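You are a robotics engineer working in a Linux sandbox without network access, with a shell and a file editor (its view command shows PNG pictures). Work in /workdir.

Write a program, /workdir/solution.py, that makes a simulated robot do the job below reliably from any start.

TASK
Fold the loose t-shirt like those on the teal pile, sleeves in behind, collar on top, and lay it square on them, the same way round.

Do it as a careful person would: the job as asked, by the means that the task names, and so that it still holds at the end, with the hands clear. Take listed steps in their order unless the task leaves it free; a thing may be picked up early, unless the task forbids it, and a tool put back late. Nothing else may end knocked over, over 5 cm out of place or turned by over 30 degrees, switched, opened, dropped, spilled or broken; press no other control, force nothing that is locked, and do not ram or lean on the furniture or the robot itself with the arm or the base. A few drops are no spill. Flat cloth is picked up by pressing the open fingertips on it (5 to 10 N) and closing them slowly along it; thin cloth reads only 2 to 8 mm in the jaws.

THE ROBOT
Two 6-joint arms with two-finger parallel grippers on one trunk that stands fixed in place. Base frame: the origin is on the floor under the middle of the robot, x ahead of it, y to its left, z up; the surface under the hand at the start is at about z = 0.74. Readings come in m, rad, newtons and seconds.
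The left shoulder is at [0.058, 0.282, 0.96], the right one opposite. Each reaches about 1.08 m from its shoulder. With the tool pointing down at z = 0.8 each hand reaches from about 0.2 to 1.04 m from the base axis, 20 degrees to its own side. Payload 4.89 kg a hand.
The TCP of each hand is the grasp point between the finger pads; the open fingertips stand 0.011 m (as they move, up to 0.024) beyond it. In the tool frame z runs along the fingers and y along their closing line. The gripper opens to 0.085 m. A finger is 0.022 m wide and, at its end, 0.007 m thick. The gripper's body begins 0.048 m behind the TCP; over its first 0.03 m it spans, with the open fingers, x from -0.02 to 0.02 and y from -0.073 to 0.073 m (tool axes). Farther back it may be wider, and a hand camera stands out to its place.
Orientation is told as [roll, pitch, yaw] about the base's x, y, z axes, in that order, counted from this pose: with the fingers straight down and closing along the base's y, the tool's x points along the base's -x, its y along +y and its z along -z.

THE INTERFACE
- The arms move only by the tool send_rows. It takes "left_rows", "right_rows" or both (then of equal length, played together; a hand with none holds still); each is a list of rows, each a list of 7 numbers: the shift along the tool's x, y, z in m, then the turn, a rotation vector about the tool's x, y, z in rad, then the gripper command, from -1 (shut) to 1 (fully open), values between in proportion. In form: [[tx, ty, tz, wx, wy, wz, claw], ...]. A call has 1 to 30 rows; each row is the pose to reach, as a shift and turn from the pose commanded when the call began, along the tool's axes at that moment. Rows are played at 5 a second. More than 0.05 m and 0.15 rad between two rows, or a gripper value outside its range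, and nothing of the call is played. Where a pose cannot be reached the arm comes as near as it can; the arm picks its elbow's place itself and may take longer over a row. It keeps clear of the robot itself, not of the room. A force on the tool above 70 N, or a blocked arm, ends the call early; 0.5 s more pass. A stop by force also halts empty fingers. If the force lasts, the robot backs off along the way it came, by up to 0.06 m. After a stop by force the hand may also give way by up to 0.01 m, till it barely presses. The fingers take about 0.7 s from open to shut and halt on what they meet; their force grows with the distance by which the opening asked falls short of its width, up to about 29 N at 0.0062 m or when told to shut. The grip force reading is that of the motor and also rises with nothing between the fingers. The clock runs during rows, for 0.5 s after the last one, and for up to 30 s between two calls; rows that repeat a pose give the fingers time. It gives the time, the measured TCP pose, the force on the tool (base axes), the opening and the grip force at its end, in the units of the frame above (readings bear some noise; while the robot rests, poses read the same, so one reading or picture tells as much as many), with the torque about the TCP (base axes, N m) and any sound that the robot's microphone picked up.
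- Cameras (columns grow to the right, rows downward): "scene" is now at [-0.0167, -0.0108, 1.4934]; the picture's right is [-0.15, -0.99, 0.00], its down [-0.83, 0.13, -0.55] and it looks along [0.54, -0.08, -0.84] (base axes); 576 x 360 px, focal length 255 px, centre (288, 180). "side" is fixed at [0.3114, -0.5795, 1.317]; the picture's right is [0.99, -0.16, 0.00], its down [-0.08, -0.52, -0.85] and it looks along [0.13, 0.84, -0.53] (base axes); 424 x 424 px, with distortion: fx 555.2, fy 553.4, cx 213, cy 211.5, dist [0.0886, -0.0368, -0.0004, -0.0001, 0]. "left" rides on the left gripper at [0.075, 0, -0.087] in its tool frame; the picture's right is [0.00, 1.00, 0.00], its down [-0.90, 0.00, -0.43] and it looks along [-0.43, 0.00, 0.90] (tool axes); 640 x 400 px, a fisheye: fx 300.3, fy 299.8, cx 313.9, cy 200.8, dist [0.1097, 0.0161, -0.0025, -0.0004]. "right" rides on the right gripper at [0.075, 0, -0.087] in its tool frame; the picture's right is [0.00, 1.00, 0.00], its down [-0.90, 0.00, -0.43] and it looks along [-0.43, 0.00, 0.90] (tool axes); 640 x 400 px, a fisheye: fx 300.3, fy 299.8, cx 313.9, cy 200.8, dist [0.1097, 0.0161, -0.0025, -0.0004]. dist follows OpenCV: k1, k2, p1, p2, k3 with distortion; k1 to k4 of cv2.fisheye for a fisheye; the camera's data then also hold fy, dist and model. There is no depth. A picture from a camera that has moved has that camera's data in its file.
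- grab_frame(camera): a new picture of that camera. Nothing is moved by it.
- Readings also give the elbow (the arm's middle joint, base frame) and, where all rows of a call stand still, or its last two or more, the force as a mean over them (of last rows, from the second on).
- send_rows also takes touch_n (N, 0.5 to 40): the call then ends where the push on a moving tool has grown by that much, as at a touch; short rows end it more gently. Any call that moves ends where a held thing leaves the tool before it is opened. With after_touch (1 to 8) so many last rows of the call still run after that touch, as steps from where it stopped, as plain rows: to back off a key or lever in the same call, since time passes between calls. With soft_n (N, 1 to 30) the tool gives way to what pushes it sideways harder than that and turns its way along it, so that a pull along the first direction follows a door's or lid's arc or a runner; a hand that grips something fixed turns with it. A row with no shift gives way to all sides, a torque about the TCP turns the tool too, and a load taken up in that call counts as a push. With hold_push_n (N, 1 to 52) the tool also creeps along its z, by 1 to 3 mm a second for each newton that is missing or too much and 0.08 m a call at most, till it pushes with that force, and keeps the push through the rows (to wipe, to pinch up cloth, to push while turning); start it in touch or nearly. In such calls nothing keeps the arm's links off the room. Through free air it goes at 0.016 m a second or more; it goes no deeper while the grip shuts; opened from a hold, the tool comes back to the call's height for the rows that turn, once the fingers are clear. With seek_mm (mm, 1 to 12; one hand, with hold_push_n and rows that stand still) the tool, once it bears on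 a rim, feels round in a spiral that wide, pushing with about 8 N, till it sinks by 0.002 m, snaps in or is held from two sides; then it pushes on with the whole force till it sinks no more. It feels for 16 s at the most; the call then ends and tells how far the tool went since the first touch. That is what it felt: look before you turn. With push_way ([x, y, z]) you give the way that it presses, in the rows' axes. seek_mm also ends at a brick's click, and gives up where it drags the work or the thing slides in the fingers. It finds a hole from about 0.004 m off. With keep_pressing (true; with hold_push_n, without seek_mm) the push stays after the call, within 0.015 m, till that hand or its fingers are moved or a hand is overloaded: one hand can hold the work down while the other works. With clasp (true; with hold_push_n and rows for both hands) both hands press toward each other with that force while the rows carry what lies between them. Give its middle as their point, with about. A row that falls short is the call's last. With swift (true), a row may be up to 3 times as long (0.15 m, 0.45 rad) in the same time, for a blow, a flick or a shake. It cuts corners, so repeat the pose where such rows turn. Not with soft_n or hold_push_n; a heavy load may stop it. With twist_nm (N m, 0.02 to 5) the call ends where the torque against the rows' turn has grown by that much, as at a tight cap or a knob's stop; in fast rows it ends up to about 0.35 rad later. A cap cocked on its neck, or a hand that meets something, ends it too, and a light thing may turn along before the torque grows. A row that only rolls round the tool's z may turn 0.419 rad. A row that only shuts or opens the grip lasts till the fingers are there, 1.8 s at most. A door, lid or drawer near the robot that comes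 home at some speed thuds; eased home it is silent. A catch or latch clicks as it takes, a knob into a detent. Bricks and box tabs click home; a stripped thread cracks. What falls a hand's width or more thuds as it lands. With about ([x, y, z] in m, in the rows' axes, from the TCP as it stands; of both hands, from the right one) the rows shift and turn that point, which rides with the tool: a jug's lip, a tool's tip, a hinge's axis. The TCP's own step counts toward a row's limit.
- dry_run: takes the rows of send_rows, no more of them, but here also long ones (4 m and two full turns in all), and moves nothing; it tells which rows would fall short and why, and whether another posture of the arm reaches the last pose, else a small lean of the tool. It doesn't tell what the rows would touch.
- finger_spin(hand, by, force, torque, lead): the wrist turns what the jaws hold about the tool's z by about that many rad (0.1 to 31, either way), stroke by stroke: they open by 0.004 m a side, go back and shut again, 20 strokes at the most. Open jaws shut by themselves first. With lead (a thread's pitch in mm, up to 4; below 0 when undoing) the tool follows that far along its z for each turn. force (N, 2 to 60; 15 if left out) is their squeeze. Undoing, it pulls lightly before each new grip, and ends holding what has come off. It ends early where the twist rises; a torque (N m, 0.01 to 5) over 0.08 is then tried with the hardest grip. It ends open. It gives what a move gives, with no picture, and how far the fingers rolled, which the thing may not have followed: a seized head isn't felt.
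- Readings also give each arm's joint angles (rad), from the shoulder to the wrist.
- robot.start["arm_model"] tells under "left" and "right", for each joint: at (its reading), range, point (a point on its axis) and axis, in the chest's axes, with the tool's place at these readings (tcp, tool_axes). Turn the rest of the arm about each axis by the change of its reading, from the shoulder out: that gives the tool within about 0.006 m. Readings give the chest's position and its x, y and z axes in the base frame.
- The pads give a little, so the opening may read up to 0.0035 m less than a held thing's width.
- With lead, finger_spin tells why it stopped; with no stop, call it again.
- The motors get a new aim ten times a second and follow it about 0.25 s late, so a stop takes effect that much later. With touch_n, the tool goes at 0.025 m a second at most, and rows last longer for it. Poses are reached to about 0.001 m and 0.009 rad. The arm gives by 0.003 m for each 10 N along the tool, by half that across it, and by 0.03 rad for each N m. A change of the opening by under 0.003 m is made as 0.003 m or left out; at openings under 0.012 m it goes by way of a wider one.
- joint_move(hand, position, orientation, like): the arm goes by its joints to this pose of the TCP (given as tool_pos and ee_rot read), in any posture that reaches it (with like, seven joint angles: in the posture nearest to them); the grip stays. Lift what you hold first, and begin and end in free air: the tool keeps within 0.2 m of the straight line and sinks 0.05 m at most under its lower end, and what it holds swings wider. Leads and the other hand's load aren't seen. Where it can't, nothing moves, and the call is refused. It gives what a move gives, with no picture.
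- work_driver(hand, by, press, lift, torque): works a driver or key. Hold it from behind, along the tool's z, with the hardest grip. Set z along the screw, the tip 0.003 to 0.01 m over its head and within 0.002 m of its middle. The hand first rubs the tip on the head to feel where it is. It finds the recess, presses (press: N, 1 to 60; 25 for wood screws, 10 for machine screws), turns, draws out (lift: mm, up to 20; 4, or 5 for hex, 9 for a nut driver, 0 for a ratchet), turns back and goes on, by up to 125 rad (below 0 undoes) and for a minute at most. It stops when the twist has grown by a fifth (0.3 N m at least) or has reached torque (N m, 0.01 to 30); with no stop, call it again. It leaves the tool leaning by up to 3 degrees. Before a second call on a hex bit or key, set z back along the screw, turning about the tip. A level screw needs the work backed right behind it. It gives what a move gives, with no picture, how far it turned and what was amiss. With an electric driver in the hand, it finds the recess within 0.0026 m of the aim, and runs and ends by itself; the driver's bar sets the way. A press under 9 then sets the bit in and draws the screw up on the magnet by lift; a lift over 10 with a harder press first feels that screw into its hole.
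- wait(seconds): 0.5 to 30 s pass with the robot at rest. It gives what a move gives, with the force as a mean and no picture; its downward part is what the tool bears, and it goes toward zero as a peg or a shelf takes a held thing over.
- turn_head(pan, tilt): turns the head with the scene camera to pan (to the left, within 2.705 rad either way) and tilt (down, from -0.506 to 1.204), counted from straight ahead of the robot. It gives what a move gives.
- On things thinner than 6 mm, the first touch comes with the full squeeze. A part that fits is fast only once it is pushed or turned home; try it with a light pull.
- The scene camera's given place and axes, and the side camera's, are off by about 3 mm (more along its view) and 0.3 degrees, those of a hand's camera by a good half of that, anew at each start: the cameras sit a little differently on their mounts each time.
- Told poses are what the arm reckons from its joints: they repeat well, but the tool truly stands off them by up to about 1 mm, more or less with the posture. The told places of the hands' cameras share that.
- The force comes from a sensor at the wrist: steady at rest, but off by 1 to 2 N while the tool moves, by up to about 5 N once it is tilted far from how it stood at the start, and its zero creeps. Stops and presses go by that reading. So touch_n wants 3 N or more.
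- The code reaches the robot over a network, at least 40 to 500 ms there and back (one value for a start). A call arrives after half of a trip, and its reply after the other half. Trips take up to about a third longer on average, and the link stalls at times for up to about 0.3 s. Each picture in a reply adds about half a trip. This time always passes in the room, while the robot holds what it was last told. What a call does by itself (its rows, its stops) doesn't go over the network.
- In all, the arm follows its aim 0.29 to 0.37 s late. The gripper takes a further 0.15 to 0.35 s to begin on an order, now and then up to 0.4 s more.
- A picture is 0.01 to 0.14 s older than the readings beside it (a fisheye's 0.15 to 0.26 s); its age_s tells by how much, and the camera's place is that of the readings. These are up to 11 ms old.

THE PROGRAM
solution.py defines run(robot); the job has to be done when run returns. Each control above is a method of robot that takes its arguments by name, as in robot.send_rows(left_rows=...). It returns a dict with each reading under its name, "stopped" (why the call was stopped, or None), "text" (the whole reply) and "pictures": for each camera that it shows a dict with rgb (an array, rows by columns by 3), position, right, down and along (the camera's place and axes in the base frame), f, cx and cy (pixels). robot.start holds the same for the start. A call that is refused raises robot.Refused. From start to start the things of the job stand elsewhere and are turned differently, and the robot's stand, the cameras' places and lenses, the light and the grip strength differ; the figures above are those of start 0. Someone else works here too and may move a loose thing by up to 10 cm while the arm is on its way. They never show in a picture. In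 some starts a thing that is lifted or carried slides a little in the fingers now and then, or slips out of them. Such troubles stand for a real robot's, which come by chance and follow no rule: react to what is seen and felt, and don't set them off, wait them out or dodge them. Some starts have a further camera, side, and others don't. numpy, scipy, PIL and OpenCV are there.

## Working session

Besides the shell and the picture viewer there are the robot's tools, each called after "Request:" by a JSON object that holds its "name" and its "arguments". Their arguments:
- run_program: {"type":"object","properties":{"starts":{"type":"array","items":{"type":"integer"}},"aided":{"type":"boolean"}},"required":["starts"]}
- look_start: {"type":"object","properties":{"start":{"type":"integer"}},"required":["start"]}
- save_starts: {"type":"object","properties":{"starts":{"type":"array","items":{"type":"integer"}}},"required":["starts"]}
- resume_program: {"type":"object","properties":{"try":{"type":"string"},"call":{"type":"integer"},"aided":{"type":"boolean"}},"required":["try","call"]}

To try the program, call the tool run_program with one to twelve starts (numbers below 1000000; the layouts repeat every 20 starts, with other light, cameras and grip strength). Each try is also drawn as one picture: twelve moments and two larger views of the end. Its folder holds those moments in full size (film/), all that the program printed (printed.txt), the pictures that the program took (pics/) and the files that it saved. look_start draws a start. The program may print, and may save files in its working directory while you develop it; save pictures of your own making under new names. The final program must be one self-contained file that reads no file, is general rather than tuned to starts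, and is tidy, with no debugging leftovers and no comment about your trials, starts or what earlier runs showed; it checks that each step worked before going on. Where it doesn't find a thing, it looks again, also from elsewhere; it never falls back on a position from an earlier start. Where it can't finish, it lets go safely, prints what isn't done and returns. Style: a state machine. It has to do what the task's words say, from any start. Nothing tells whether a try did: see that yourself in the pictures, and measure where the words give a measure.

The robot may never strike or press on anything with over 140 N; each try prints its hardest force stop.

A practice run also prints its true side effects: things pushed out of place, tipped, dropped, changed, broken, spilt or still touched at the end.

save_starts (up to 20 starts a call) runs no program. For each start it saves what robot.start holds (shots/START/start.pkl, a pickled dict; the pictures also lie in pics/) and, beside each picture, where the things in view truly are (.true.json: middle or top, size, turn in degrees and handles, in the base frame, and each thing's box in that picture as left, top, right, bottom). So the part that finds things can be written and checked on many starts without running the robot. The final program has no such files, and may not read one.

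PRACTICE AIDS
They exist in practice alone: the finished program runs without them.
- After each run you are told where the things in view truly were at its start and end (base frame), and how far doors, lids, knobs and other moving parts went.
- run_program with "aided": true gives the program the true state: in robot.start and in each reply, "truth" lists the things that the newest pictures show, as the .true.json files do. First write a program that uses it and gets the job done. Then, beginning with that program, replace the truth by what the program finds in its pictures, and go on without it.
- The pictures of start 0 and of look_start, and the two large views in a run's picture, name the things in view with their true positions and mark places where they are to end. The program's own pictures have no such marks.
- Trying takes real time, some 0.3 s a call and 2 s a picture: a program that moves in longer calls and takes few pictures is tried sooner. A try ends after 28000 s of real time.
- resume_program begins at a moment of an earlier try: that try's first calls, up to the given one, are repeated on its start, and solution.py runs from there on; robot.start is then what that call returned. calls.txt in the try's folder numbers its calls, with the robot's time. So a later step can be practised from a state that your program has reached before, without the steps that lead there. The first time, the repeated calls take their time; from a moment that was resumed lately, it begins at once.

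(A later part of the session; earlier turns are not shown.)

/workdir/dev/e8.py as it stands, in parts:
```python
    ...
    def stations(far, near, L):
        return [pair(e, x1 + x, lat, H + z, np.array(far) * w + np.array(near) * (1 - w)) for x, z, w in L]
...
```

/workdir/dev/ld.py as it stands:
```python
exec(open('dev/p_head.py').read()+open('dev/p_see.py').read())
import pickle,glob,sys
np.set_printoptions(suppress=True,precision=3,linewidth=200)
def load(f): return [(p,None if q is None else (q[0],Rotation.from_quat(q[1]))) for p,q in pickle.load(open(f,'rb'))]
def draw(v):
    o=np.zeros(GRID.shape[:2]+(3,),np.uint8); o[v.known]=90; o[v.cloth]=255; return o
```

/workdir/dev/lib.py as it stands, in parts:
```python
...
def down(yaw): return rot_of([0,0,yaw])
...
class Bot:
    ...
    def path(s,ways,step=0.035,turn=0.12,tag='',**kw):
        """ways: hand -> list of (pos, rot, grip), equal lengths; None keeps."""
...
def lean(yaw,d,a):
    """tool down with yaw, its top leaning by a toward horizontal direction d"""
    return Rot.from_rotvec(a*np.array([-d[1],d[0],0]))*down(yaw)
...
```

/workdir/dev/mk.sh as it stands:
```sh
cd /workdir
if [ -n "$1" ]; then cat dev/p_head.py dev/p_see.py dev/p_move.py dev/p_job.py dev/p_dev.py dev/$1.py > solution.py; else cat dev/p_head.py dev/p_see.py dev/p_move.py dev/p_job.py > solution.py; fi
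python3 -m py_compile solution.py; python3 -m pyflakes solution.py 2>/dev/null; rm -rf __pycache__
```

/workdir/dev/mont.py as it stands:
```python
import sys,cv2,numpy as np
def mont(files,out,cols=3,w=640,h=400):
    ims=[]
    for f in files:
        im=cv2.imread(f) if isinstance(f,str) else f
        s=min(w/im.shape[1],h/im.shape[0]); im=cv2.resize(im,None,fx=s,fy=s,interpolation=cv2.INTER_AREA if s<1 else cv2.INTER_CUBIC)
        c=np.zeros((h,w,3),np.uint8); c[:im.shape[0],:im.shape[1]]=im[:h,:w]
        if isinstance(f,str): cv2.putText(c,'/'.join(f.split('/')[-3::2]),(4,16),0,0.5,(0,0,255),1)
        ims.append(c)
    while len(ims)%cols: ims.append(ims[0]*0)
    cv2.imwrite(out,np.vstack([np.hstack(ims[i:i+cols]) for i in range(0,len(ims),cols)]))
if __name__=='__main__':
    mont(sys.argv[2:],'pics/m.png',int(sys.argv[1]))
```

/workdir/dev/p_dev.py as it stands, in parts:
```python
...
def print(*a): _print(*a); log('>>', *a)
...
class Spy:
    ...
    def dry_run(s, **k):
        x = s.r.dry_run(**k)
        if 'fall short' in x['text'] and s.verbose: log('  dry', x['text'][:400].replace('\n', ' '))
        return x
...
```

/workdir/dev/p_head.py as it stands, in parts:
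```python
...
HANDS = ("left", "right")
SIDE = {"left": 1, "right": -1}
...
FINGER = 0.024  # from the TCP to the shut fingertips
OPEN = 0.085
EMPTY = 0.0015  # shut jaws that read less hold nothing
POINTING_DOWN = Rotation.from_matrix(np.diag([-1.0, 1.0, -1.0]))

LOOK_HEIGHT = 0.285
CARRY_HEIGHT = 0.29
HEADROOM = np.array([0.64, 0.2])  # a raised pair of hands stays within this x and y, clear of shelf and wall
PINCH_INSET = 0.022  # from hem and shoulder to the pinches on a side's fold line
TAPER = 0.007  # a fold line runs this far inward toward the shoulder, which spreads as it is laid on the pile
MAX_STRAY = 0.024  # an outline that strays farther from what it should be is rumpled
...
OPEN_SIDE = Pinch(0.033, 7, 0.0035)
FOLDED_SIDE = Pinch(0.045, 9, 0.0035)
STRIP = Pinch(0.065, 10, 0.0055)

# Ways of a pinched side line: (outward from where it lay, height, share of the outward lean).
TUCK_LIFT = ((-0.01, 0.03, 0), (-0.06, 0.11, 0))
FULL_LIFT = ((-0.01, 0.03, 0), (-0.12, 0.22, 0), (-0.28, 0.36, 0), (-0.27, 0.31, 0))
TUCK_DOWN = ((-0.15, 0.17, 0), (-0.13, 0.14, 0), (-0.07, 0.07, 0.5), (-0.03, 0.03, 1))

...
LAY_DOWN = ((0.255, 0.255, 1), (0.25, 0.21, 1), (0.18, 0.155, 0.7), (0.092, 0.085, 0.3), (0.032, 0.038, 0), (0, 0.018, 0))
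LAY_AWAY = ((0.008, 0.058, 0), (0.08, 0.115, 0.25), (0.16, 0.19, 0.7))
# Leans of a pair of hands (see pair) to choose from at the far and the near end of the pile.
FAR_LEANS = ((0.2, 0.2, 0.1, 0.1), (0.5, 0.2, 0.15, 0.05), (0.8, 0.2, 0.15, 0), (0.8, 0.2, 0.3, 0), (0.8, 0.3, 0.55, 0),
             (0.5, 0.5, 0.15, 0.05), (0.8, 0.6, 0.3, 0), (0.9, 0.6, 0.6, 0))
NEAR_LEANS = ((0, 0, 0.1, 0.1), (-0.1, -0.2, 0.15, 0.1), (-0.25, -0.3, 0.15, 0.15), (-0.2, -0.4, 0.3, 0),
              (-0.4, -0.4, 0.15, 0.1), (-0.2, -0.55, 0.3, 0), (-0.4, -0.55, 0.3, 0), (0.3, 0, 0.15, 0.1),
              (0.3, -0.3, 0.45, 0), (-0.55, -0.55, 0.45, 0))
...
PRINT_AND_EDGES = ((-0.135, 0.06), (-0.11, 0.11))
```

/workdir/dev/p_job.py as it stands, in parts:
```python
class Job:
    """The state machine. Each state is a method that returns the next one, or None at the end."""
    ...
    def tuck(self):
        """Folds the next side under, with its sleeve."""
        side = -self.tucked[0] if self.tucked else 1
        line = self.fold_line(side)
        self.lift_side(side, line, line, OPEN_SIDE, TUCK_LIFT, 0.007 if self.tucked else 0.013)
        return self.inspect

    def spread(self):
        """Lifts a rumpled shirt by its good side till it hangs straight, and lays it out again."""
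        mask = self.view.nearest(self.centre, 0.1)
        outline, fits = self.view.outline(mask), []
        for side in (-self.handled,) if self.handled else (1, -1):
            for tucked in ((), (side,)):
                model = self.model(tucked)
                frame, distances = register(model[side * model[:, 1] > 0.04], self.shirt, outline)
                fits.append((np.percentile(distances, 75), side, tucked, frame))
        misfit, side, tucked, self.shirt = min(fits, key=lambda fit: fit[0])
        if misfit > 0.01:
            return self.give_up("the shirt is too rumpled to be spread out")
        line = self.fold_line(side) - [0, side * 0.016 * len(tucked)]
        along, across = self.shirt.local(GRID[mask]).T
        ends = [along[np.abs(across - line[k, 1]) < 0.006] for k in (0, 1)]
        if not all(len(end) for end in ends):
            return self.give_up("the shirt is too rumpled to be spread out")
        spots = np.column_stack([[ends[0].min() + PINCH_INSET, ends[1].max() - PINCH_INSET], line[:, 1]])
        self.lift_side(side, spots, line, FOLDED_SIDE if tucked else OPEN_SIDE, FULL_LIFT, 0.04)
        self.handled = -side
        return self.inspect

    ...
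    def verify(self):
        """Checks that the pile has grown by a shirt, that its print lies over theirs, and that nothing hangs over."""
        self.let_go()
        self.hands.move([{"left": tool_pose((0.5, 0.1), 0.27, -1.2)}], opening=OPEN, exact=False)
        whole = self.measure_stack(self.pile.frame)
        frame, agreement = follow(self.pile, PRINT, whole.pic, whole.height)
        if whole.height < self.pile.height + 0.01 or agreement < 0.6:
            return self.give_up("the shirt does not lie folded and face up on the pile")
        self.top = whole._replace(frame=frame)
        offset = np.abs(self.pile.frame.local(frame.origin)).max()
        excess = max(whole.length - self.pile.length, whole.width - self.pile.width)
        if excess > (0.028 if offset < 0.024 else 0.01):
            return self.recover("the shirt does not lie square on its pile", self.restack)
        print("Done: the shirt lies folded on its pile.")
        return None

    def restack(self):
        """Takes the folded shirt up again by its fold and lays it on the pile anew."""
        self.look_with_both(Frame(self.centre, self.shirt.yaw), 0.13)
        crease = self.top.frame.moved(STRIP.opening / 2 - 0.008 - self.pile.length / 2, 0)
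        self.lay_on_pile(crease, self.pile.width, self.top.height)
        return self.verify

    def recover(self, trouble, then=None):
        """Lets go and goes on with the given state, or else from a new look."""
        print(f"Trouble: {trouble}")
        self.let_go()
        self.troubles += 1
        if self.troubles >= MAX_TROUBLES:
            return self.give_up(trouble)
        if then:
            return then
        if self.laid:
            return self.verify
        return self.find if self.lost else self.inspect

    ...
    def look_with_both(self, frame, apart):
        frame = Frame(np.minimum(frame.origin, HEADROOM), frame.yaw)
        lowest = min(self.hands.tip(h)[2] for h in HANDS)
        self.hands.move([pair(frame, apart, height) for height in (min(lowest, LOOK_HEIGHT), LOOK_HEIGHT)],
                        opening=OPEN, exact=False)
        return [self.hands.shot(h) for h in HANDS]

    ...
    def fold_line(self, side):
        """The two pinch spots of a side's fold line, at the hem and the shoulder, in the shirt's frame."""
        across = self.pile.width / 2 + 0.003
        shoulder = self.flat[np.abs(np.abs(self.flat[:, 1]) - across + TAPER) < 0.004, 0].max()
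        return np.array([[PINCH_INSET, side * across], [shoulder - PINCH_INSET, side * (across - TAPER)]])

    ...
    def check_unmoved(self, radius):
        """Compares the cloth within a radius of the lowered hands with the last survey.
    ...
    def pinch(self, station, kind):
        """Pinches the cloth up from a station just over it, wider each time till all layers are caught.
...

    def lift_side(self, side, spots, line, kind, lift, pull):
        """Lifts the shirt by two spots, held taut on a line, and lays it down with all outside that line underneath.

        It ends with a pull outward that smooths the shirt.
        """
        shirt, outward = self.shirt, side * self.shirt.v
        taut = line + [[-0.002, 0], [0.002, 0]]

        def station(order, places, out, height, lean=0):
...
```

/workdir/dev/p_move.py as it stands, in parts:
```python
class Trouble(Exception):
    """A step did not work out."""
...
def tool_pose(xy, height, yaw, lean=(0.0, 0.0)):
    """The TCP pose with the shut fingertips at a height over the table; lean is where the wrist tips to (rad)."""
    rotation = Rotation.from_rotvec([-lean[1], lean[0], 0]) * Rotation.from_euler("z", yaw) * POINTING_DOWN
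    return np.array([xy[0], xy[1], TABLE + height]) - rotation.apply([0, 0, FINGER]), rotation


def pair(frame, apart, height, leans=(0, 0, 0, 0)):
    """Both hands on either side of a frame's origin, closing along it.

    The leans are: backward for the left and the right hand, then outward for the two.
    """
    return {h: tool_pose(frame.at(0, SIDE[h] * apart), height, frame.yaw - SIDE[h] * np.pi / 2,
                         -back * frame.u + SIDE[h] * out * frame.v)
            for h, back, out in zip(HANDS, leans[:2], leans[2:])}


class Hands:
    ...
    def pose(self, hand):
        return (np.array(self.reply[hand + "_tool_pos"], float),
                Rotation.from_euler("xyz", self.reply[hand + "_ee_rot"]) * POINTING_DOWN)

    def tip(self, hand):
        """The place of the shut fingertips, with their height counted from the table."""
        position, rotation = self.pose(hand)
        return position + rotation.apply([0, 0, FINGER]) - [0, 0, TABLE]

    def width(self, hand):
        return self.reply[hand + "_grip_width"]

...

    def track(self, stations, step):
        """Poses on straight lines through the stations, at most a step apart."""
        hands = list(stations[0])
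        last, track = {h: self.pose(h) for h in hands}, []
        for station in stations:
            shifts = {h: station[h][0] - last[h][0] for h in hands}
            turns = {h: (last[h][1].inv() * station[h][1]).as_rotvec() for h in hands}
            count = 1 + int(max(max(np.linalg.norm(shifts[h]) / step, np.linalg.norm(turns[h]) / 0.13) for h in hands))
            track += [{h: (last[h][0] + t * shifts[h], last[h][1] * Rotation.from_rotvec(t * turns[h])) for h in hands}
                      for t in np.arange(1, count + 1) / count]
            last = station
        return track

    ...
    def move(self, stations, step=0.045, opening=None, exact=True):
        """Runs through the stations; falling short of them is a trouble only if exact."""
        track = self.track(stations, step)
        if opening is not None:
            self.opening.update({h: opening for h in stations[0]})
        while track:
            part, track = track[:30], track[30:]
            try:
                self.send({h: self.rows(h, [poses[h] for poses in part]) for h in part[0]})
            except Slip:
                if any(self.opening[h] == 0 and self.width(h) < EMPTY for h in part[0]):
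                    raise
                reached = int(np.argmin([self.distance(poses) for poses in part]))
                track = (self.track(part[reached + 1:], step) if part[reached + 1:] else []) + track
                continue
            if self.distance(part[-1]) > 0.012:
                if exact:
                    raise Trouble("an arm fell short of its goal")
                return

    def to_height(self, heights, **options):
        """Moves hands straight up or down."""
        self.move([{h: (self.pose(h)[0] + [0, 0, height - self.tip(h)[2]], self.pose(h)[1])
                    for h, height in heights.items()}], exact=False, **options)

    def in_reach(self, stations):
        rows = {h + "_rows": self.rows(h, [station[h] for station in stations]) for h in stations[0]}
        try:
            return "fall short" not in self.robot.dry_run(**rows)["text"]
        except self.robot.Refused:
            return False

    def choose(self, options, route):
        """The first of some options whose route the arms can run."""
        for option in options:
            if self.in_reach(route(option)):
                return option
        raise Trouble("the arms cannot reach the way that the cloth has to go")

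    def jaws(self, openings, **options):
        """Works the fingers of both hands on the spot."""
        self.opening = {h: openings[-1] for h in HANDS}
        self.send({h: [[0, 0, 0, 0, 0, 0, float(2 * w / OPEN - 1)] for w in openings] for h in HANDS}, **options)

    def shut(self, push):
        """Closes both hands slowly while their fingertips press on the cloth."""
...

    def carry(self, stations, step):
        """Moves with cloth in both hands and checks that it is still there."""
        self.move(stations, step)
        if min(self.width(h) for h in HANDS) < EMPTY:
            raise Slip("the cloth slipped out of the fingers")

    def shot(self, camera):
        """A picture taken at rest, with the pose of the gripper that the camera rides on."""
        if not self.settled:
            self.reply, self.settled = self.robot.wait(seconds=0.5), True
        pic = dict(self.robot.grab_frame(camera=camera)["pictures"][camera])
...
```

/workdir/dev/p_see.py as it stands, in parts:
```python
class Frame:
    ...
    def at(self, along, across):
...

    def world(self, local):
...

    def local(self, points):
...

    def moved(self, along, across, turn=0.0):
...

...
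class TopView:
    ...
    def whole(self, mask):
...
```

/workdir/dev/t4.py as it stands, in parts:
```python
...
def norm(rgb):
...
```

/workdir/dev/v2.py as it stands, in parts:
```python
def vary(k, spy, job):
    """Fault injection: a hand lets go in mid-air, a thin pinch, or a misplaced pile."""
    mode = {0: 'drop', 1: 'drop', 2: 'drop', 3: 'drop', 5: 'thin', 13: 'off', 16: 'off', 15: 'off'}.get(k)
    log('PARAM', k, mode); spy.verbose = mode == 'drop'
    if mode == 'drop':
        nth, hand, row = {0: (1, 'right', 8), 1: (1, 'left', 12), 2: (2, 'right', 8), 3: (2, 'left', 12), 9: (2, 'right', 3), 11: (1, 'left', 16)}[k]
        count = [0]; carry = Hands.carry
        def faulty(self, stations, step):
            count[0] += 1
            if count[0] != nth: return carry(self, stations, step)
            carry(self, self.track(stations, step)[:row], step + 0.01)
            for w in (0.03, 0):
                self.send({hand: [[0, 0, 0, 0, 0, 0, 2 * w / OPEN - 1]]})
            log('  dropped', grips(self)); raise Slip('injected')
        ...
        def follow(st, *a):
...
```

```bash
cd /workdir; head -8 runs/017_start777785/log.txt; python3 - <<'EOF'
def sub(f,a,b):
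    s=open(f).read(); assert s.count(a)==1,(f,a,s.count(a)); open(f,'w').write(s.replace(a,b))
J='dev/p_job.py'; H='dev/p_head.py'; M='dev/p_move.py'
sub(J,'across = self.pile.width / 2 + 0.003\n','across = self.pile.width / 2 - 0.001\n')
sub(H,'TAPER = 0.007','TAPER = 0.002')
# finer dry runs
sub(M,'''    def in_reach(self, stations):
        rows = {h + "_rows": self.rows(h, [station[h] for station in stations]) for h in stations[0]}
        try:
            return "fall short" not in self.robot.dry_run(**rows)["text"]
        except self.robot.Refused:
            return False

    def choose(self, options, route):
        """The first of some options whose route the arms can run."""
        for option in options:
            if self.in_reach(route(option)):
                return option
        raise Trouble("the arms cannot reach the way that the cloth has to go")
''','''    def in_reach(self, stations):
        track = self.track(stations, count=MAX_ROWS // len(stations))
        rows = {h + "_rows": self.rows(h, [poses[h] for poses in track]) for h in stations[0]}
        try:
            return "fall short" not in self.robot.dry_run(**rows)["text"]
        except self.robot.Refused:
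            return False

    def choose(self, options, route):
        """The first of some options whose route the arms can run; if possible, also a little to either side of it."""
        def widened(stations, by):
            return [{h: (position + [0, SIDE[h] * by, 0], rotation) for h, (position, rotation) in poses.items()}
                    for poses in stations]

        for margins in ((0.006, -0.006), (0,)):
            for option in options:
                if all(self.in_reach(widened(route(option), by)) for by in margins):
                    return option
        raise Trouble("the arms cannot reach the way that the cloth has to go")
''')
sub(M,'''    def track(self, stations, step):
        """Poses on straight lines through the stations, at most a step apart."""''','''    def track(self, stations, step=None, count=None):
        """Poses on straight lines through the stations: at most a step apart, or else so many for each station."""''')
sub(M,'''            count = 1 + int(max(max(''','''            if step:
                count = 1 + int(max(max(''')
sub(M,'track[:30], track[30:]','track[:MAX_ROWS], track[MAX_ROWS:]')
sub(H,'OPEN = 0.085\n','OPEN = 0.085\nMAX_ROWS = 30\n')
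sub(M,'''    def to_height(self, heights, **options):
        """Moves hands straight up or down."""
        self.move([{h: (self.pose(h)[0] + [0, 0, height - self.tip(h)[2]], self.pose(h)[1])
                    for h, height in heights.items()}], exact=False, **options)
''','''    def to_height(self, heights, ahead=0.0, apart=0.0):
        """Moves hands up or down, and maybe forward or apart on the way."""
        self.move([{h: (self.pose(h)[0] + [ahead, SIDE[h] * apart, height - self.tip(h)[2]], self.pose(h)[1])
                    for h, height in heights.items()}], 0.025, exact=False)

    def lowest(self):
        return min(self.tip(h)[2] for h in HANDS)
''')
sub(M,'''    def carry(self, stations, step):
        """Moves with cloth in both hands and checks that it is still there."""
        self.move(stations, step)''','''    def carry(self, stations, step, exact=True):
        """Moves with cloth in both hands and checks that it is still there."""
        self.move(stations, step, exact=exact)''')
sub(J,'''        lowest = min(self.hands.tip(h)[2] for h in HANDS)
        self.hands.move([pair(frame, apart, height) for height in (min(lowest, LOOK_HEIGHT), LOOK_HEIGHT)],
                        opening=OPEN, exact=False)''','''        heights = np.clip(self.hands.lowest(), CLEAR_HEIGHT, LOOK_HEIGHT), LOOK_HEIGHT
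        self.hands.move([pair(frame, apart, height) for height in heights], opening=OPEN, exact=False)''')
sub(H,'LOOK_HEIGHT = 0.285\n','CLEAR_HEIGHT = 0.13\nLOOK_HEIGHT = 0.285\n')
sub(J,'''        offset = np.abs(self.pile.frame.local(frame.origin)).max()
        excess = max(whole.length - self.pile.length, whole.width - self.pile.width)
        if excess > (0.028 if offset < 0.024 else 0.01):
''','''        excess = max(whole.length - self.pile.length, whole.width - self.pile.width)
        pile = whole if excess < 0.01 else self.pile  # an outline of the pile's size shows where the pile is now
        if excess > 0.028 or np.abs(pile.frame.local(frame.origin)).max() > 0.024:
''')
sub(J,'crease = self.top.frame.moved(STRIP.opening / 2 - 0.008 - self.pile.length / 2, 0)','crease = self.top.frame.moved(0.006 - self.pile.length / 2, 0)')
s=open(J).read(); i=s.index('    def lift_side(')
open(J,'w').write(s[:i]+'''    def lift_side(self, side, spots, line, lift, kind):
        """Lifts the shirt by two spots, held taut on a line, and lays it down with all outside that line underneath.

        It ends with a pull outward that smooths the shirt.
        """
        shirt, outward = self.shirt, side * self.shirt.v
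        taut = line + [[-0.002, 0], [0.002, 0]]

        def station(order, places, out, height, lean=0):
            poses = {}
            for hand, place in zip(order, places + out * outward):
                back = np.clip((place[0] - HEADROOM[0]) / 0.25, 0, 0.8) if height > 0.2 else 0
                poses[hand] = tool_pose(place, height, shirt.yaw, 0.15 * lean * outward - [back, 0])
            return poses

        def over_spots(order, height):
            return station(order, shirt.world(spots), 0, height)

        def route(shift, order, end):
            first, *way = lift.way + TUCK_DOWN + ((end, 0.008, 1), (end + 0.012, 0.035, 1), (end + 0.01, 0.14, 0))
            return ([station(order, shirt.world(taut), *first)]
                    + [station(order, shirt.world(taut) + [shift, 0], *point) for point in way])

        shift, order = self.hands.choose([(shift, order) for shift in lift.shifts for order in (HANDS[::-side], HANDS[::side])],
                                         lambda option: [over_spots(option[1], 0.0)] + route(*option, lift.pull))
        self.hands.move([over_spots(order, 0.06)], opening=kind.opening)
        self.check_unmoved(0.13)
        opening = self.pinch(over_spots(order, 0.012), kind)
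        self.handled = side
        *carried, up, away = route(shift, order, lift.pull - (opening - kind.opening) / 2)
        try:
            self.hands.carry(carried, 0.025)
        except Slip:
            clearance = {h: [0, 0, 0.05 * (self.hands.width(h) < EMPTY)] for h in HANDS}
            self.hands.move([{h: (position + clearance[h], rotation) for h, (position, rotation) in poses.items()}
                             for poses in carried[-3:]], 0.025, exact=False)
            raise
        self.hands.jaws([0.02])
        self.hands.move([up, away], 0.03, exact=False)

    def lay_on_pile(self, crease, width, height):
        """Pinches the shirt across a crease, lets it hang doubled, and lays it on the pile."""
        hands, apart, opening = self.hands, width / 2 - 0.024, STRIP.opening
        back = max(0.1, (crease.origin[0] - HEADROOM[0] + 0.04) / 0.25)
        hanging = pair(crease, apart, CARRY_HEIGHT + height / 2, (back, back, 0.1, 0.1))

        def over_crease(leans, *overs):
            return [pair(crease, apart, height + over, leans) for over in overs]

        def route(way, far, near):
            fold = self.pile.frame.moved(opening / 2 - 0.013 - self.pile.length / 2, 0)
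            return [pair(fold.moved(ahead, 0), apart, self.pile.height + over,
                         share * np.array(far) + (1 - share) * np.array(near)) for ahead, over, share in way]

        def plan(lead):
            beyond = self.pile.frame.at(self.pile.length / 2 + 0.05, -apart)[0] - HEADROOM[0] - 0.04
            clear = [leans for leans in FAR_LEANS if 0.3 * np.sin(leans[1]) > beyond]
            far = hands.choose(clear, lambda far: lead + route(LAY_DOWN[:2], far, far))
            return far, hands.choose(NEAR_LEANS, lambda near: lead + route(LAY_DOWN + LAY_AWAY, far, near))

        pinching = hands.choose((UPRIGHT,) + NEAR_LEANS, lambda leans: over_crease(leans, 0.06, -height / 2, 0.1))
        if self.laid:
            hanging = pair(crease.moved(0.1, 0), apart, CARRY_HEIGHT, FAR_LEANS[0])
        leans = plan([hanging])
        hands.move(over_crease(pinching, 0.06), opening=opening)
        if not self.laid:
            self.check_unmoved(0.3)
        opening = self.pinch(*over_crease(pinching, 0.012), STRIP)
        hands.carry(over_crease(pinching, 0.1) + [hanging], 0.025)
        for _ in range(3):
            hands.carry(route(LAY_DOWN[:1], *leans), 0.025)
            pic, _ = hands.shot("right")
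            frame, agreement = follow(self.pile, PRINT_AND_EDGES, pic, self.pile.height)
            if agreement < 0.7 or (np.linalg.norm(frame.origin - self.pile.frame.origin) < 0.008
                                   and abs(frame.yaw - self.pile.frame.yaw) < 0.06):
                break
            self.pile = self.pile._replace(frame=frame, pic=pic)
            leans = plan([])
        self.laid = True
        hands.carry(route(LAY_DOWN[1:], *leans), 0.02, exact=False)
        hands.jaws([0.028])
        hands.move(route(LAY_AWAY, *leans), 0.03, exact=False)

    def let_go(self):
        """Sets down what the hands hold, opens them and raises them clear of the cloth."""
        hands = self.hands

        def attempt(step, *arguments):
            try:
                step(*arguments)
            except (Trouble, self.robot.Refused) as trouble:
                print(f"Trouble while letting go: {trouble}")

        def ground(hand):
            on_pile = self.pile and np.linalg.norm(hands.tip(hand)[:2] - self.pile.frame.origin) < 0.2
            return self.pile.height if on_pile else 0.0

        if any(hands.opening[h] == 0 for h in HANDS):
            attempt(hands.to_height, {h: ground(h) + 0.015 for h in HANDS})
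            attempt(hands.jaws, [0.028])
        for ahead, apart in ((0, 0), (0.08, 0), (0, 0.05)):
            if hands.lowest() < CLEAR_HEIGHT:
                attempt(hands.to_height, {h: max(hands.tip(h)[2], CLEAR_HEIGHT + 0.03) for h in HANDS}, ahead, apart)


def run(robot):
    Job(robot).run()
''')
sub(J,'''        hanging = pair(crease, apart, CARRY_HEIGHT + height / 2, (back, back, 0.1, 0.1))
''','''        hanging = pair(crease.moved(0.1 * self.laid, 0), apart, CARRY_HEIGHT, (back, back, 0.1, 0.1))
''')
sub(J,'''        if self.laid:
            hanging = pair(crease.moved(0.1, 0), apart, CARRY_HEIGHT, FAR_LEANS[0])
''','')
sub(J,'self.lift_side(side, line, line, OPEN_SIDE, TUCK_LIFT, 0.007 if self.tucked else 0.013)','self.lift_side(side, line, line, SECOND_TUCK if self.tucked else FIRST_TUCK, OPEN_SIDE)')
sub(J,'self.lift_side(side, spots, line, FOLDED_SIDE if tucked else OPEN_SIDE, FULL_LIFT, 0.04)','self.lift_side(side, spots, line, FULL_LIFT, FOLDED_SIDE if tucked else OPEN_SIDE)')
sub(H,'''# Ways of a pinched side line: (outward from where it lay, height, share of the outward lean).
TUCK_LIFT = ((-0.01, 0.03, 0), (-0.06, 0.11, 0))
FULL_LIFT = ((-0.01, 0.03, 0), (-0.12, 0.22, 0), (-0.28, 0.36, 0), (-0.27, 0.31, 0))
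''','''# A lift of a pinched side line: its way up, the pull outward at its end, and how far ahead it may be laid down.
# The points of a way are: outward from where the line lay, height, share of the outward lean.
Lift = namedtuple("Lift", "way pull shifts")
FIRST_TUCK = Lift(((-0.01, 0.03, 0), (-0.06, 0.11, 0)), 0.013, (0,))
SECOND_TUCK = FIRST_TUCK._replace(pull=0.007)
FULL_LIFT = Lift(((-0.01, 0.03, 0), (-0.12, 0.22, 0), (-0.28, 0.36, 0), (-0.27, 0.31, 0)), 0.04, (0, 0.05, 0.1))
''')
sub(H,'FAR_LEANS = (','UPRIGHT = (0, 0, 0, 0)\nFAR_LEANS = (')
sub(M,'leans=(0, 0, 0, 0)','leans=UPRIGHT')
sub('dev/v2.py','def faulty(self, stations, step):','def faulty(self, stations, step, **kw):')
sub('dev/v2.py','return carry(self, stations, step)','return carry(self, stations, step, **kw)')
sub('dev/v2.py',"0: 'drop', 1: 'drop', 2: 'drop', 3: 'drop', 5: 'thin',","1: 'drop', 3: 'drop',")
EOF
sh dev/mk.sh v2
```

```text
  stack [0.223 0.178 0.036]
  stray 0
inspect t=15 () -> tuck None
  chose ('right', 'left')
  pinch 4.0/10 0.0/29 0.86
  pinch 3.5/36 4.0/8 4.25
  stray 7
inspect t=66 (1,) -> tuck None
```

Request:
{"name": "run_program", "arguments": {"starts": [61,63,73,75,76,5512,100,106,110,114,118,104], "aided": true}}

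```text
start 61: the program ran to its end; ended at 196 s after 106 calls; force stops 0; side effects: none; picture: runs/019_start61/film.png
truly, at the start (base frame, m): teal t-shirt middle [0.506, 0.06, 0.742], its own corners (two of the hem, then the upper outer ends) [[0.255, 0.195, 0.742], [0.298, -0.135, 0.742], [0.653, -0.175, 0.743], [0.587, 0.325, 0.743]], the middle of its top edge [0.707, 0.086, 0.742], 100% lying open; folded teal t-shirt middle [0.366, -0.332, 0.771], turned -118.0 degrees; folded teal t-shirt middle [0.374, -0.329, 0.75], turned -120.0 degrees
truly, at the end (base frame, m): teal t-shirt middle [0.547, -0.068, 0.75], its own corners (two of the hem, then the upper outer ends) [[0.35, 0.068, 0.752], [0.317, -0.112, 0.742], [0.641, 0.035, 0.741], [0.711, 0.019, 0.744]], the middle of its top edge [0.726, -0.115, 0.749], 48% lying open; folded teal t-shirt middle [0.366, -0.332, 0.771], turned -118.0 degrees; folded teal t-shirt middle [0.374, -0.329, 0.75], turned -120.0 degrees
Trouble: injected
Trouble: the shirt lies rumpled
Trouble: the shirt lies rumpled
Trouble: the shirt has been moved
Trouble: the shirt lies rumpled
Trouble: the shirt lies rumpled
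Trouble: the shirt lies rumpled
Trouble: the shirt has been moved
Not done: folding the shirt and laying it on the pile (the shirt has been moved).

start 63: the program ran to its end; ended at 102 s after 51 calls; force stops 0; side effects: none; picture: runs/019_start63/film.png
truly, at the start (base frame, m): teal t-shirt middle [0.478, 0.013, 0.742], its own corners (two of the hem, then the upper outer ends) [[0.23, 0.154, 0.742], [0.265, -0.177, 0.742], [0.619, -0.226, 0.743], [0.566, 0.276, 0.743]], the middle of its top edge [0.68, 0.034, 0.742], 100% lying open; folded teal t-shirt middle [0.484, -0.442, 0.771], turned -70.0 degrees; folded teal t-shirt middle [0.487, -0.434, 0.75], turned -72.0 degrees
truly, at the end (base frame, m): teal t-shirt middle [0.509, 0.057, 0.754], its own corners (two of the hem, then the upper outer ends) [[0.287, 0.041, 0.742], [0.302, 0.076, 0.752], [0.618, 0.079, 0.745], [0.602, -0.046, 0.742]], the middle of its top edge [0.686, 0.024, 0.742], 33% lying open; folded teal t-shirt middle [0.484, -0.442, 0.771], turned -70.0 degrees; folded teal t-shirt middle [0.487, -0.434, 0.75], turned -72.0 degrees
Trouble: injected
Trouble: the shirt lies rumpled
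Not done: folding the shirt and laying it on the pile (the shirt is too rumpled to be spread out).

start 73: the program ran to its end; ended at 179 s after 112 calls; force stops 0; side effects: none; picture: runs/019_start73/film.png
truly, at the start (base frame, m): teal t-shirt middle [0.481, 0.11, 0.742], its own corners (two of the hem, then the upper outer ends) [[0.26, 0.29, 0.742], [0.24, -0.043, 0.742], [0.581, -0.149, 0.743], [0.611, 0.355, 0.743]], the middle of its top edge [0.684, 0.098, 0.742], 100% lying open; folded teal t-shirt middle [0.522, -0.348, 0.771], turned -72.0 degrees; folded teal t-shirt middle [0.525, -0.341, 0.75], turned -75.0 degrees
truly, at the end (base frame, m): teal t-shirt middle [0.506, -0.348, 0.793], its own corners (two of the hem, then the upper outer ends) [[0.589, -0.277, 0.79], [0.624, -0.356, 0.791], [0.534, -0.291, 0.795], [0.562, -0.365, 0.793]], the middle of its top edge [0.609, -0.315, 0.788], 28% lying open; folded teal t-shirt middle [0.518, -0.349, 0.771], turned -72.0 degrees; folded teal t-shirt middle [0.524, -0.341, 0.75], turned -75.0 degrees
Trouble: the shirt does not lie square on its pile
Done: the shirt lies folded on its pile.

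start 75: the program ran to its end; ended at 236 s after 117 calls; force stops 0; side effects: none; picture: runs/019_start75/film.png
truly, at the start (base frame, m): teal t-shirt middle [0.504, 0.043, 0.742], its own corners (two of the hem, then the upper outer ends) [[0.266, 0.201, 0.742], [0.279, -0.132, 0.742], [0.628, -0.204, 0.743], [0.609, 0.3, 0.743]], the middle of its top edge [0.707, 0.051, 0.742], 100% lying open; folded teal t-shirt middle [0.562, -0.34, 0.771], turned -61.0 degrees; folded teal t-shirt middle [0.564, -0.332, 0.75], turned -64.0 degrees
truly, at the end (base frame, m): teal t-shirt middle [0.546, -0.37, 0.785], its own corners (two of the hem, then the upper outer ends) [[0.615, -0.301, 0.788], [0.648, -0.369, 0.789], [0.56, -0.301, 0.796], [0.61, -0.382, 0.791]], the middle of its top edge [0.638, -0.312, 0.783], 25% lying open; folded teal t-shirt middle [0.596, -0.321, 0.771], turned -62.0 degrees; folded teal t-shirt middle [0.591, -0.316, 0.75], turned -64.0 degrees
truly, parts that move: brown mailer left inner wall turns from 90 (shut) to 0 (open) degrees: 0 at the start, 0 to 0 on the way, 0 at the end; brown mailer left wall top turns from 90 (shut) to 0 (open) degrees: 0 at the start, 0 to 0 on the way, 0 at the end; brown mailer left outer wall turns from 90 (shut) to 0 (open) degrees: -0 at the start, -0 to -0 on the way, -0 at the end; brown mailer left back ear turns from 90 (shut) to 0 (open) degrees: 0 at the start, 0 to 0 on the way, 0 at the end; brown mailer left lid wing turns from 90 (shut) to 0 (open) degrees: 0 at the start, 0 to 0 on the way, 0 at the end; brown mailer left front ear turns from 90 (shut) to 0 (open) degrees: -0 at the start, -0 to -0 on the way, -0 at the end
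Trouble: the shirt does not lie square on its pile
Trouble: the pinch keeps missing some of the layers
Done: the shirt lies folded on its pile.

start 76: the program ran to its end; ended at 176 s after 115 calls; force stops 0; side effects: none; picture: runs/019_start76/film.png
truly, at the start (base frame, m): teal t-shirt middle [0.545, 0.063, 0.742], its own corners (two of the hem, then the upper outer ends) [[0.305, 0.217, 0.742], [0.323, -0.116, 0.742], [0.674, -0.182, 0.743], [0.646, 0.322, 0.743]], the middle of its top edge [0.748, 0.075, 0.742], 100% lying open; folded teal t-shirt middle [0.516, -0.314, 0.771], turned -105.0 degrees; folded teal t-shirt middle [0.523, -0.31, 0.75], turned -107.0 degrees
truly, at the end (base frame, m): teal t-shirt middle [0.499, -0.321, 0.794], its own corners (two of the hem, then the upper outer ends) [[0.593, -0.315, 0.793], [0.582, -0.366, 0.792], [0.585, -0.34, 0.789], [0.541, -0.366, 0.791]], the middle of its top edge [0.6, -0.341, 0.786], 27% lying open; folded teal t-shirt middle [0.51, -0.316, 0.771], turned -103.0 degrees; folded teal t-shirt middle [0.521, -0.311, 0.75], turned -107.0 degrees
Trouble: the shirt does not lie square on its pile
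Done: the shirt lies folded on its pile.

start 5512: the program ran to its end; ended at 137 s after 83 calls; force stops 0; side effects: none; picture: runs/019_start5512/film.png
truly, at the start (base frame, m): teal t-shirt middle [0.514, -0.024, 0.742], its own corners (two of the hem, then the upper outer ends) [[0.276, 0.133, 0.742], [0.29, -0.2, 0.742], [0.64, -0.271, 0.743], [0.614, 0.232, 0.741]], the middle of its top edge [0.717, -0.015, 0.742], 100% lying open; folded teal t-shirt middle [0.365, -0.353, 0.771], turned -62.0 degrees; folded teal t-shirt middle [0.367, -0.345, 0.75], turned -65.0 degrees
truly, at the end (base frame, m): teal t-shirt middle [0.348, -0.361, 0.794], its own corners (two of the hem, then the upper outer ends) [[0.413, -0.292, 0.794], [0.452, -0.362, 0.792], [0.357, -0.287, 0.802], [0.416, -0.355, 0.792]], the middle of its top edge [0.448, -0.308, 0.783], 28% lying open; folded teal t-shirt middle [0.364, -0.354, 0.771], turned -62.0 degrees; folded teal t-shirt middle [0.367, -0.346, 0.75], turned -65.0 degrees
truly, parts that move: brown mailer left inner wall turns from 90 (shut) to 0 (open) degrees: 0 at the start, 0 to 0 on the way, 0 at the end; brown mailer left wall top turns from 90 (shut) to 0 (open) degrees: 0 at the start, 0 to 0 on the way, 0 at the end; brown mailer left outer wall turns from 90 (shut) to 0 (open) degrees: -0 at the start, -0 to -0 on the way, -0 at the end
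Done: the shirt lies folded on its pile.

start 100: the program ran to its end; ended at 142 s after 82 calls; force stops 0; side effects: none; picture: runs/019_start100/film.png
truly, at the start (base frame, m): teal t-shirt middle [0.539, -0.014, 0.742], its own corners (two of the hem, then the upper outer ends) [[0.309, 0.154, 0.742], [0.306, -0.179, 0.742], [0.652, -0.267, 0.743], [0.656, 0.237, 0.743]], the middle of its top edge [0.742, -0.015, 0.742], 100% lying open; folded teal t-shirt middle [0.374, -0.401, 0.771], turned -61.0 degrees; folded teal t-shirt middle [0.376, -0.393, 0.75], turned -63.0 degrees
truly, at the end (base frame, m): teal t-shirt middle [0.356, -0.411, 0.795], its own corners (two of the hem, then the upper outer ends) [[0.426, -0.345, 0.79], [0.46, -0.407, 0.792], [0.378, -0.343, 0.804], [0.412, -0.411, 0.791]], the middle of its top edge [0.453, -0.353, 0.783], 28% lying open; folded teal t-shirt middle [0.373, -0.402, 0.771], turned -61.0 degrees; folded teal t-shirt middle [0.375, -0.393, 0.75], turned -64.0 degrees
truly, parts that move: brown mailer left front ear turns from 90 (shut) to 0 (open) degrees: -0 at the start, -0 to -0 on the way, -0 at the end
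Done: the shirt lies folded on its pile.

start 106: the program ran to its end; ended at 116 s after 83 calls; force stops 0; side effects: none; picture: runs/019_start106/film.png
truly, at the start (base frame, m): teal t-shirt middle [0.501, 0.008, 0.742], its own corners (two of the hem, then the upper outer ends) [[0.244, 0.131, 0.742], [0.302, -0.196, 0.742], [0.657, -0.22, 0.742], [0.57, 0.277, 0.743]], the middle of its top edge [0.701, 0.044, 0.742], 100% lying open; folded teal t-shirt middle [0.353, -0.385, 0.771], turned -112.0 degrees; folded teal t-shirt middle [0.36, -0.382, 0.75], turned -115.0 degrees
truly, at the end (base frame, m): teal t-shirt middle [0.336, -0.378, 0.795], its own corners (two of the hem, then the upper outer ends) [[0.408, -0.381, 0.795], [0.385, -0.429, 0.801], [0.405, -0.354, 0.806], [0.379, -0.397, 0.791]], the middle of its top edge [0.44, -0.43, 0.783], 28% lying open; folded teal t-shirt middle [0.352, -0.385, 0.771], turned -112.0 degrees; folded teal t-shirt middle [0.36, -0.382, 0.75], turned -115.0 degrees
truly, parts that move: brown mailer left inner wall turns from 90 (shut) to 0 (open) degrees: 0 at the start, 0 to 0 on the way, 0 at the end
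Done: the shirt lies folded on its pile.

start 110: the program ran to its end; ended at 119 s after 84 calls; force stops 0; side effects: none; picture: runs/019_start110/film.png
truly, at the start (base frame, m): teal t-shirt middle [0.512, 0.068, 0.742], its own corners (two of the hem, then the upper outer ends) [[0.244, 0.163, 0.742], [0.338, -0.157, 0.742], [0.688, -0.142, 0.741], [0.552, 0.343, 0.742]], the middle of its top edge [0.706, 0.124, 0.742], 100% lying open; folded teal t-shirt middle [0.392, -0.406, 0.771], turned -54.0 degrees; folded teal t-shirt middle [0.393, -0.398, 0.75], turned -57.0 degrees
truly, at the end (base frame, m): teal t-shirt middle [0.379, -0.418, 0.794], its own corners (two of the hem, then the upper outer ends) [[0.429, -0.326, 0.788], [0.459, -0.412, 0.797], [0.407, -0.35, 0.799], [0.409, -0.417, 0.786]], the middle of its top edge [0.472, -0.356, 0.783], 29% lying open; folded teal t-shirt middle [0.391, -0.408, 0.771], turned -55.0 degrees; folded teal t-shirt middle [0.393, -0.399, 0.75], turned -57.0 degrees
truly, parts that move: brown mailer left inner wall turns from 90 (shut) to 0 (open) degrees: 0 at the start, 0 to 0 on the way, 0 at the end; brown mailer left wall top turns from 90 (shut) to 0 (open) degrees: 0 at the start, 0 to 0 on the way, 0 at the end; brown mailer left outer wall turns from 90 (shut) to 0 (open) degrees: -0 at the start, -0 to -0 on the way, -0 at the end; brown mailer left front ear turns from 90 (shut) to 0 (open) degrees: -0 at the start, -0 to -0 on the way, -0 at the end
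Done: the shirt lies folded on its pile.

start 114: the program ran to its end; ended at 155 s after 84 calls; force stops 0; side effects: none; picture: runs/019_start114/film.png
truly, at the start (base frame, m): teal t-shirt middle [0.524, 0.085, 0.742], its own corners (two of the hem, then the upper outer ends) [[0.274, 0.222, 0.742], [0.315, -0.109, 0.742], [0.669, -0.152, 0.743], [0.607, 0.349, 0.743]], the middle of its top edge [0.725, 0.109, 0.742], 100% lying open; folded teal t-shirt middle [0.409, -0.44, 0.771], turned -110.0 degrees; folded teal t-shirt middle [0.417, -0.436, 0.75], turned -113.0 degrees
truly, at the end (base frame, m): teal t-shirt middle [0.396, -0.433, 0.795], its own corners (two of the hem, then the upper outer ends) [[0.487, -0.449, 0.787], [0.466, -0.519, 0.793], [0.458, -0.405, 0.799], [0.428, -0.461, 0.793]], the middle of its top edge [0.501, -0.468, 0.783], 29% lying open; folded teal t-shirt middle [0.409, -0.44, 0.771], turned -110.0 degrees; folded teal t-shirt middle [0.416, -0.436, 0.75], turned -113.0 degrees; bead tin middle [0.36, -0.705, 0.749], turned -82.0 degrees
truly, parts that move: brown mailer left inner wall turns from 90 (shut) to 0 (open) degrees: 0 at the start, 0 to 0 on the way, 0 at the end; brown mailer left wall top turns from 90 (shut) to 0 (open) degrees: 0 at the start, 0 to 0 on the way, 0 at the end; brown mailer left outer wall turns from 90 (shut) to 0 (open) degrees: -0 at the start, -0 to -0 on the way, -0 at the end; brown mailer left back ear turns from 90 (shut) to 0 (open) degrees: 0 at the start, 0 to 0 on the way, 0 at the end
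Done: the shirt lies folded on its pile.

start 118: the program ran to its end; ended at 131 s after 82 calls; force stops 0; side effects: none; picture: runs/019_start118/film.png
truly, at the start (base frame, m): teal t-shirt middle [0.633, 0.099, 0.742], its own corners (two of the hem, then the upper outer ends) [[0.381, 0.233, 0.742], [0.426, -0.097, 0.742], [0.781, -0.136, 0.743], [0.713, 0.364, 0.743]], the middle of its top edge [0.834, 0.126, 0.742], 100% lying open; folded teal t-shirt middle [0.543, -0.336, 0.771], turned -93.0 degrees; folded teal t-shirt middle [0.549, -0.331, 0.75], turned -96.0 degrees
truly, at the end (base frame, m): teal t-shirt middle [0.529, -0.337, 0.795], its own corners (two of the hem, then the upper outer ends) [[0.62, -0.301, 0.786], [0.595, -0.372, 0.8], [0.602, -0.303, 0.802], [0.575, -0.353, 0.787]], the middle of its top edge [0.64, -0.337, 0.783], 29% lying open; folded teal t-shirt middle [0.542, -0.337, 0.771], turned -94.0 degrees; folded teal t-shirt middle [0.549, -0.331, 0.75], turned -96.0 degrees
truly, parts that move: brown mailer left inner wall turns from 90 (shut) to 0 (open) degrees: 0 at the start, 0 to 0 on the way, 0 at the end; brown mailer left wall top turns from 90 (shut) to 0 (open) degrees: 0 at the start, 0 to 0 on the way, 0 at the end; brown mailer left outer wall turns from 90 (shut) to 0 (open) degrees: -0 at the start, -0 to -0 on the way, -0 at the end
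Done: the shirt lies folded on its pile.

start 104: the program ran to its end; ended at 133 s after 81 calls; force stops 0; side effects: none; picture: runs/019_start104/film.png
truly, at the start (base frame, m): teal t-shirt middle [0.477, 0.009, 0.742], its own corners (two of the hem, then the upper outer ends) [[0.213, 0.118, 0.742], [0.29, -0.206, 0.742], [0.647, -0.209, 0.743], [0.53, 0.281, 0.743]], the middle of its top edge [0.674, 0.056, 0.742], 100% lying open; folded teal t-shirt middle [0.385, -0.423, 0.771], turned -79.0 degrees; folded teal t-shirt middle [0.389, -0.416, 0.75], turned -82.0 degrees
truly, at the end (base frame, m): teal t-shirt middle [0.37, -0.42, 0.794], its own corners (two of the hem, then the upper outer ends) [[0.451, -0.363, 0.79], [0.48, -0.45, 0.786], [0.395, -0.358, 0.796], [0.432, -0.436, 0.786]], the middle of its top edge [0.482, -0.405, 0.783], 27% lying open; folded teal t-shirt middle [0.384, -0.423, 0.771], turned -79.0 degrees; folded teal t-shirt middle [0.389, -0.416, 0.75], turned -82.0 degrees
truly, parts that move: brown mailer left inner wall turns from 90 (shut) to 0 (open) degrees: 0 at the start, 0 to 0 on the way, 0 at the end
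Done: the shirt lies folded on its pile.
```

```bash
cd /workdir; for d in runs/019_*; do echo "$d $(grep -E 'END' $d/log.txt | tail -1| sed 's/.*neck/neck/') $(grep pinch $d/log.txt | awk '{print $4}' | tr '\n' ' ') $(grep chose $d/log.txt | grep -v left | tail -2 | tr '\n' ' ') $(grep -c '!!' $d/log.txt)"; done; grep -E 'follow|END|stack|!!|pinch' runs/019_start75/log.txt | cut -c1-200; python3 dev/t10.py 6 runs/019_start{61,63}; cp pics/m.png pics/m1.png; python3 - <<'EOF'
import sys,glob; sys.path.insert(0,'dev')
from mont import mont
mont(sorted(glob.glob('runs/019_*/end.png')),'pics/m.png',5,300,300)
EOF
```

```text
runs/019_start100 neck [208,4,43] hull [[0,85],[2,-87],[195,-98],[200,94]] top 0.814 0.28 4.13 4.21 8.73    chose (0.2, 0.2, 0.1, 0.1)   chose (-0.25, -0.3, 0.15, 0.15)  0
runs/019_start104 neck [214,-1,43] hull [[5,86],[9,-82],[216,-80],[196,104]] top 0.818 0.27 4.44 4.72 7.72    chose (0.2, 0.2, 0.1, 0.1)   chose (-0.1, -0.2, 0.15, 0.1)  0
runs/019_start106 neck [213,-9,43] hull [[2,-85],[206,-96],[210,90],[0,81]] top 0.816 0.28 4.31 4.19 8.45    chose (0.5, 0.2, 0.15, 0.05)   chose (-0.25, -0.3, 0.15, 0.15)  0
runs/019_start110 neck [211,-4,43] hull [[0,82],[5,-90],[206,-97],[201,96]] top 0.816 0.29 4.38 4.38 8.05    chose (0.2, 0.2, 0.1, 0.1)   chose (-0.25, -0.3, 0.15, 0.15)  0
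runs/019_start114 neck [211,5,43] hull [[5,-86],[206,-87],[203,102],[4,84]] top 0.816 0.29 4.28 4.38 8.88    chose (0.8, 0.2, 0.15, 0)   chose (-0.1, -0.2, 0.15, 0.1)  0
runs/019_start118 neck [212,7,43] hull [[-1,-86],[206,-100],[198,105],[2,83]] top 0.82 0.29 4.52 4.22 7.85    chose (0.5, 0.2, 0.15, 0.05)   chose (0, 0, 0.1, 0.1)  0
runs/019_start5512 neck [210,1,43] hull [[-4,80],[3,-86],[208,-86],[201,99]] top 0.814 0.28 4.61 4.48 8.21    chose (0.2, 0.2, 0.1, 0.1)   chose (-0.25, -0.3, 0.15, 0.15)  0
runs/019_start61  4.36 4.64 5.32 5.41   1
runs/019_start63  4.37 3.08 4.55   0
runs/019_start73 neck [212,4,48] hull [[5,83],[9,-88],[211,-85],[192,107]] top 0.811 0.28 4.46 3.17 4.1 8.1 8.05    chose (0.2, 0.2, 0.1, 0.1)   chose (0, 0, 0.1, 0.1)  0
runs/019_start75 neck [156,-12,43] hull [[-30,62],[-27,-100],[154,-107],[139,86]] top 0.81 0.25 4.33 4.52 8.01 0.51 0.5 0.48 pinch    chose (0.2, 0.2, 0.1, 0.1)   chose (0, 0, 0.1, 0.1)  1
runs/019_start76 neck [208,-4,46] hull [[8,-81],[187,-122],[201,96],[14,80]] top 0.817 0.27 4.02 5.0 8.51 8.17    chose (0.5, 0.2, 0.15, 0.05)   chose (0, 0, 0.1, 0.1)  0
  stack [0.224 0.179 0.037] [-113.   -0.] 0.2
  pinch 3.7/21 3.9/21 4.33
  pinch 4.4/21 3.9/21 4.52
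inspect t=77 (1, -1) -> stack own [[7,21,2],[9,-14,1],[351,47,5],[348,-73,1]] neck [433,4,2] hull [[7,88],[6,-82],[428,-84],[429,79]] top 0.763 0.49
  stack [0.222 0.178 0.038] [-113.   -1.] 0.2
  !! stopped in row 4 (right hand): the held thing left the tool; the commanded pose is now the measured one [] [[0.4804, 0.1067, 0.767], [0.4838, -0.006, 0.7664]]
  pinch 8.5/11 7.6/14 8.01
  stack [0.259 0.184 0.065] [-146.  -24.] 5.2
END own [[148,10,49],[142,-64,49],[103,31,59],[105,-58,51]] neck [170,-16,43] hull [[-36,63],[-37,-98],[167,-106],[161,74]] top 0.811 0.27
  follow [-44. -20.] 0.0 0.96
  pinch 0.0/17 0.0/17 0.51
  pinch 0.0/17 0.0/17 0.5
  pinch 1.6/2 0.0/16 0.48
>> Trouble: the pinch keeps missing some of the layers
  stack [0.241 0.184 0.066] [-135.  -25.] 6.5
END own [[141,9,48],[138,-67,49],[92,35,56],[98,-60,51]] neck [156,-12,43] hull [[-30,62],[-27,-100],[154,-107],[139,86]] top 0.81 0.25
  follow [-17. -17.] 0.04 0.72
```

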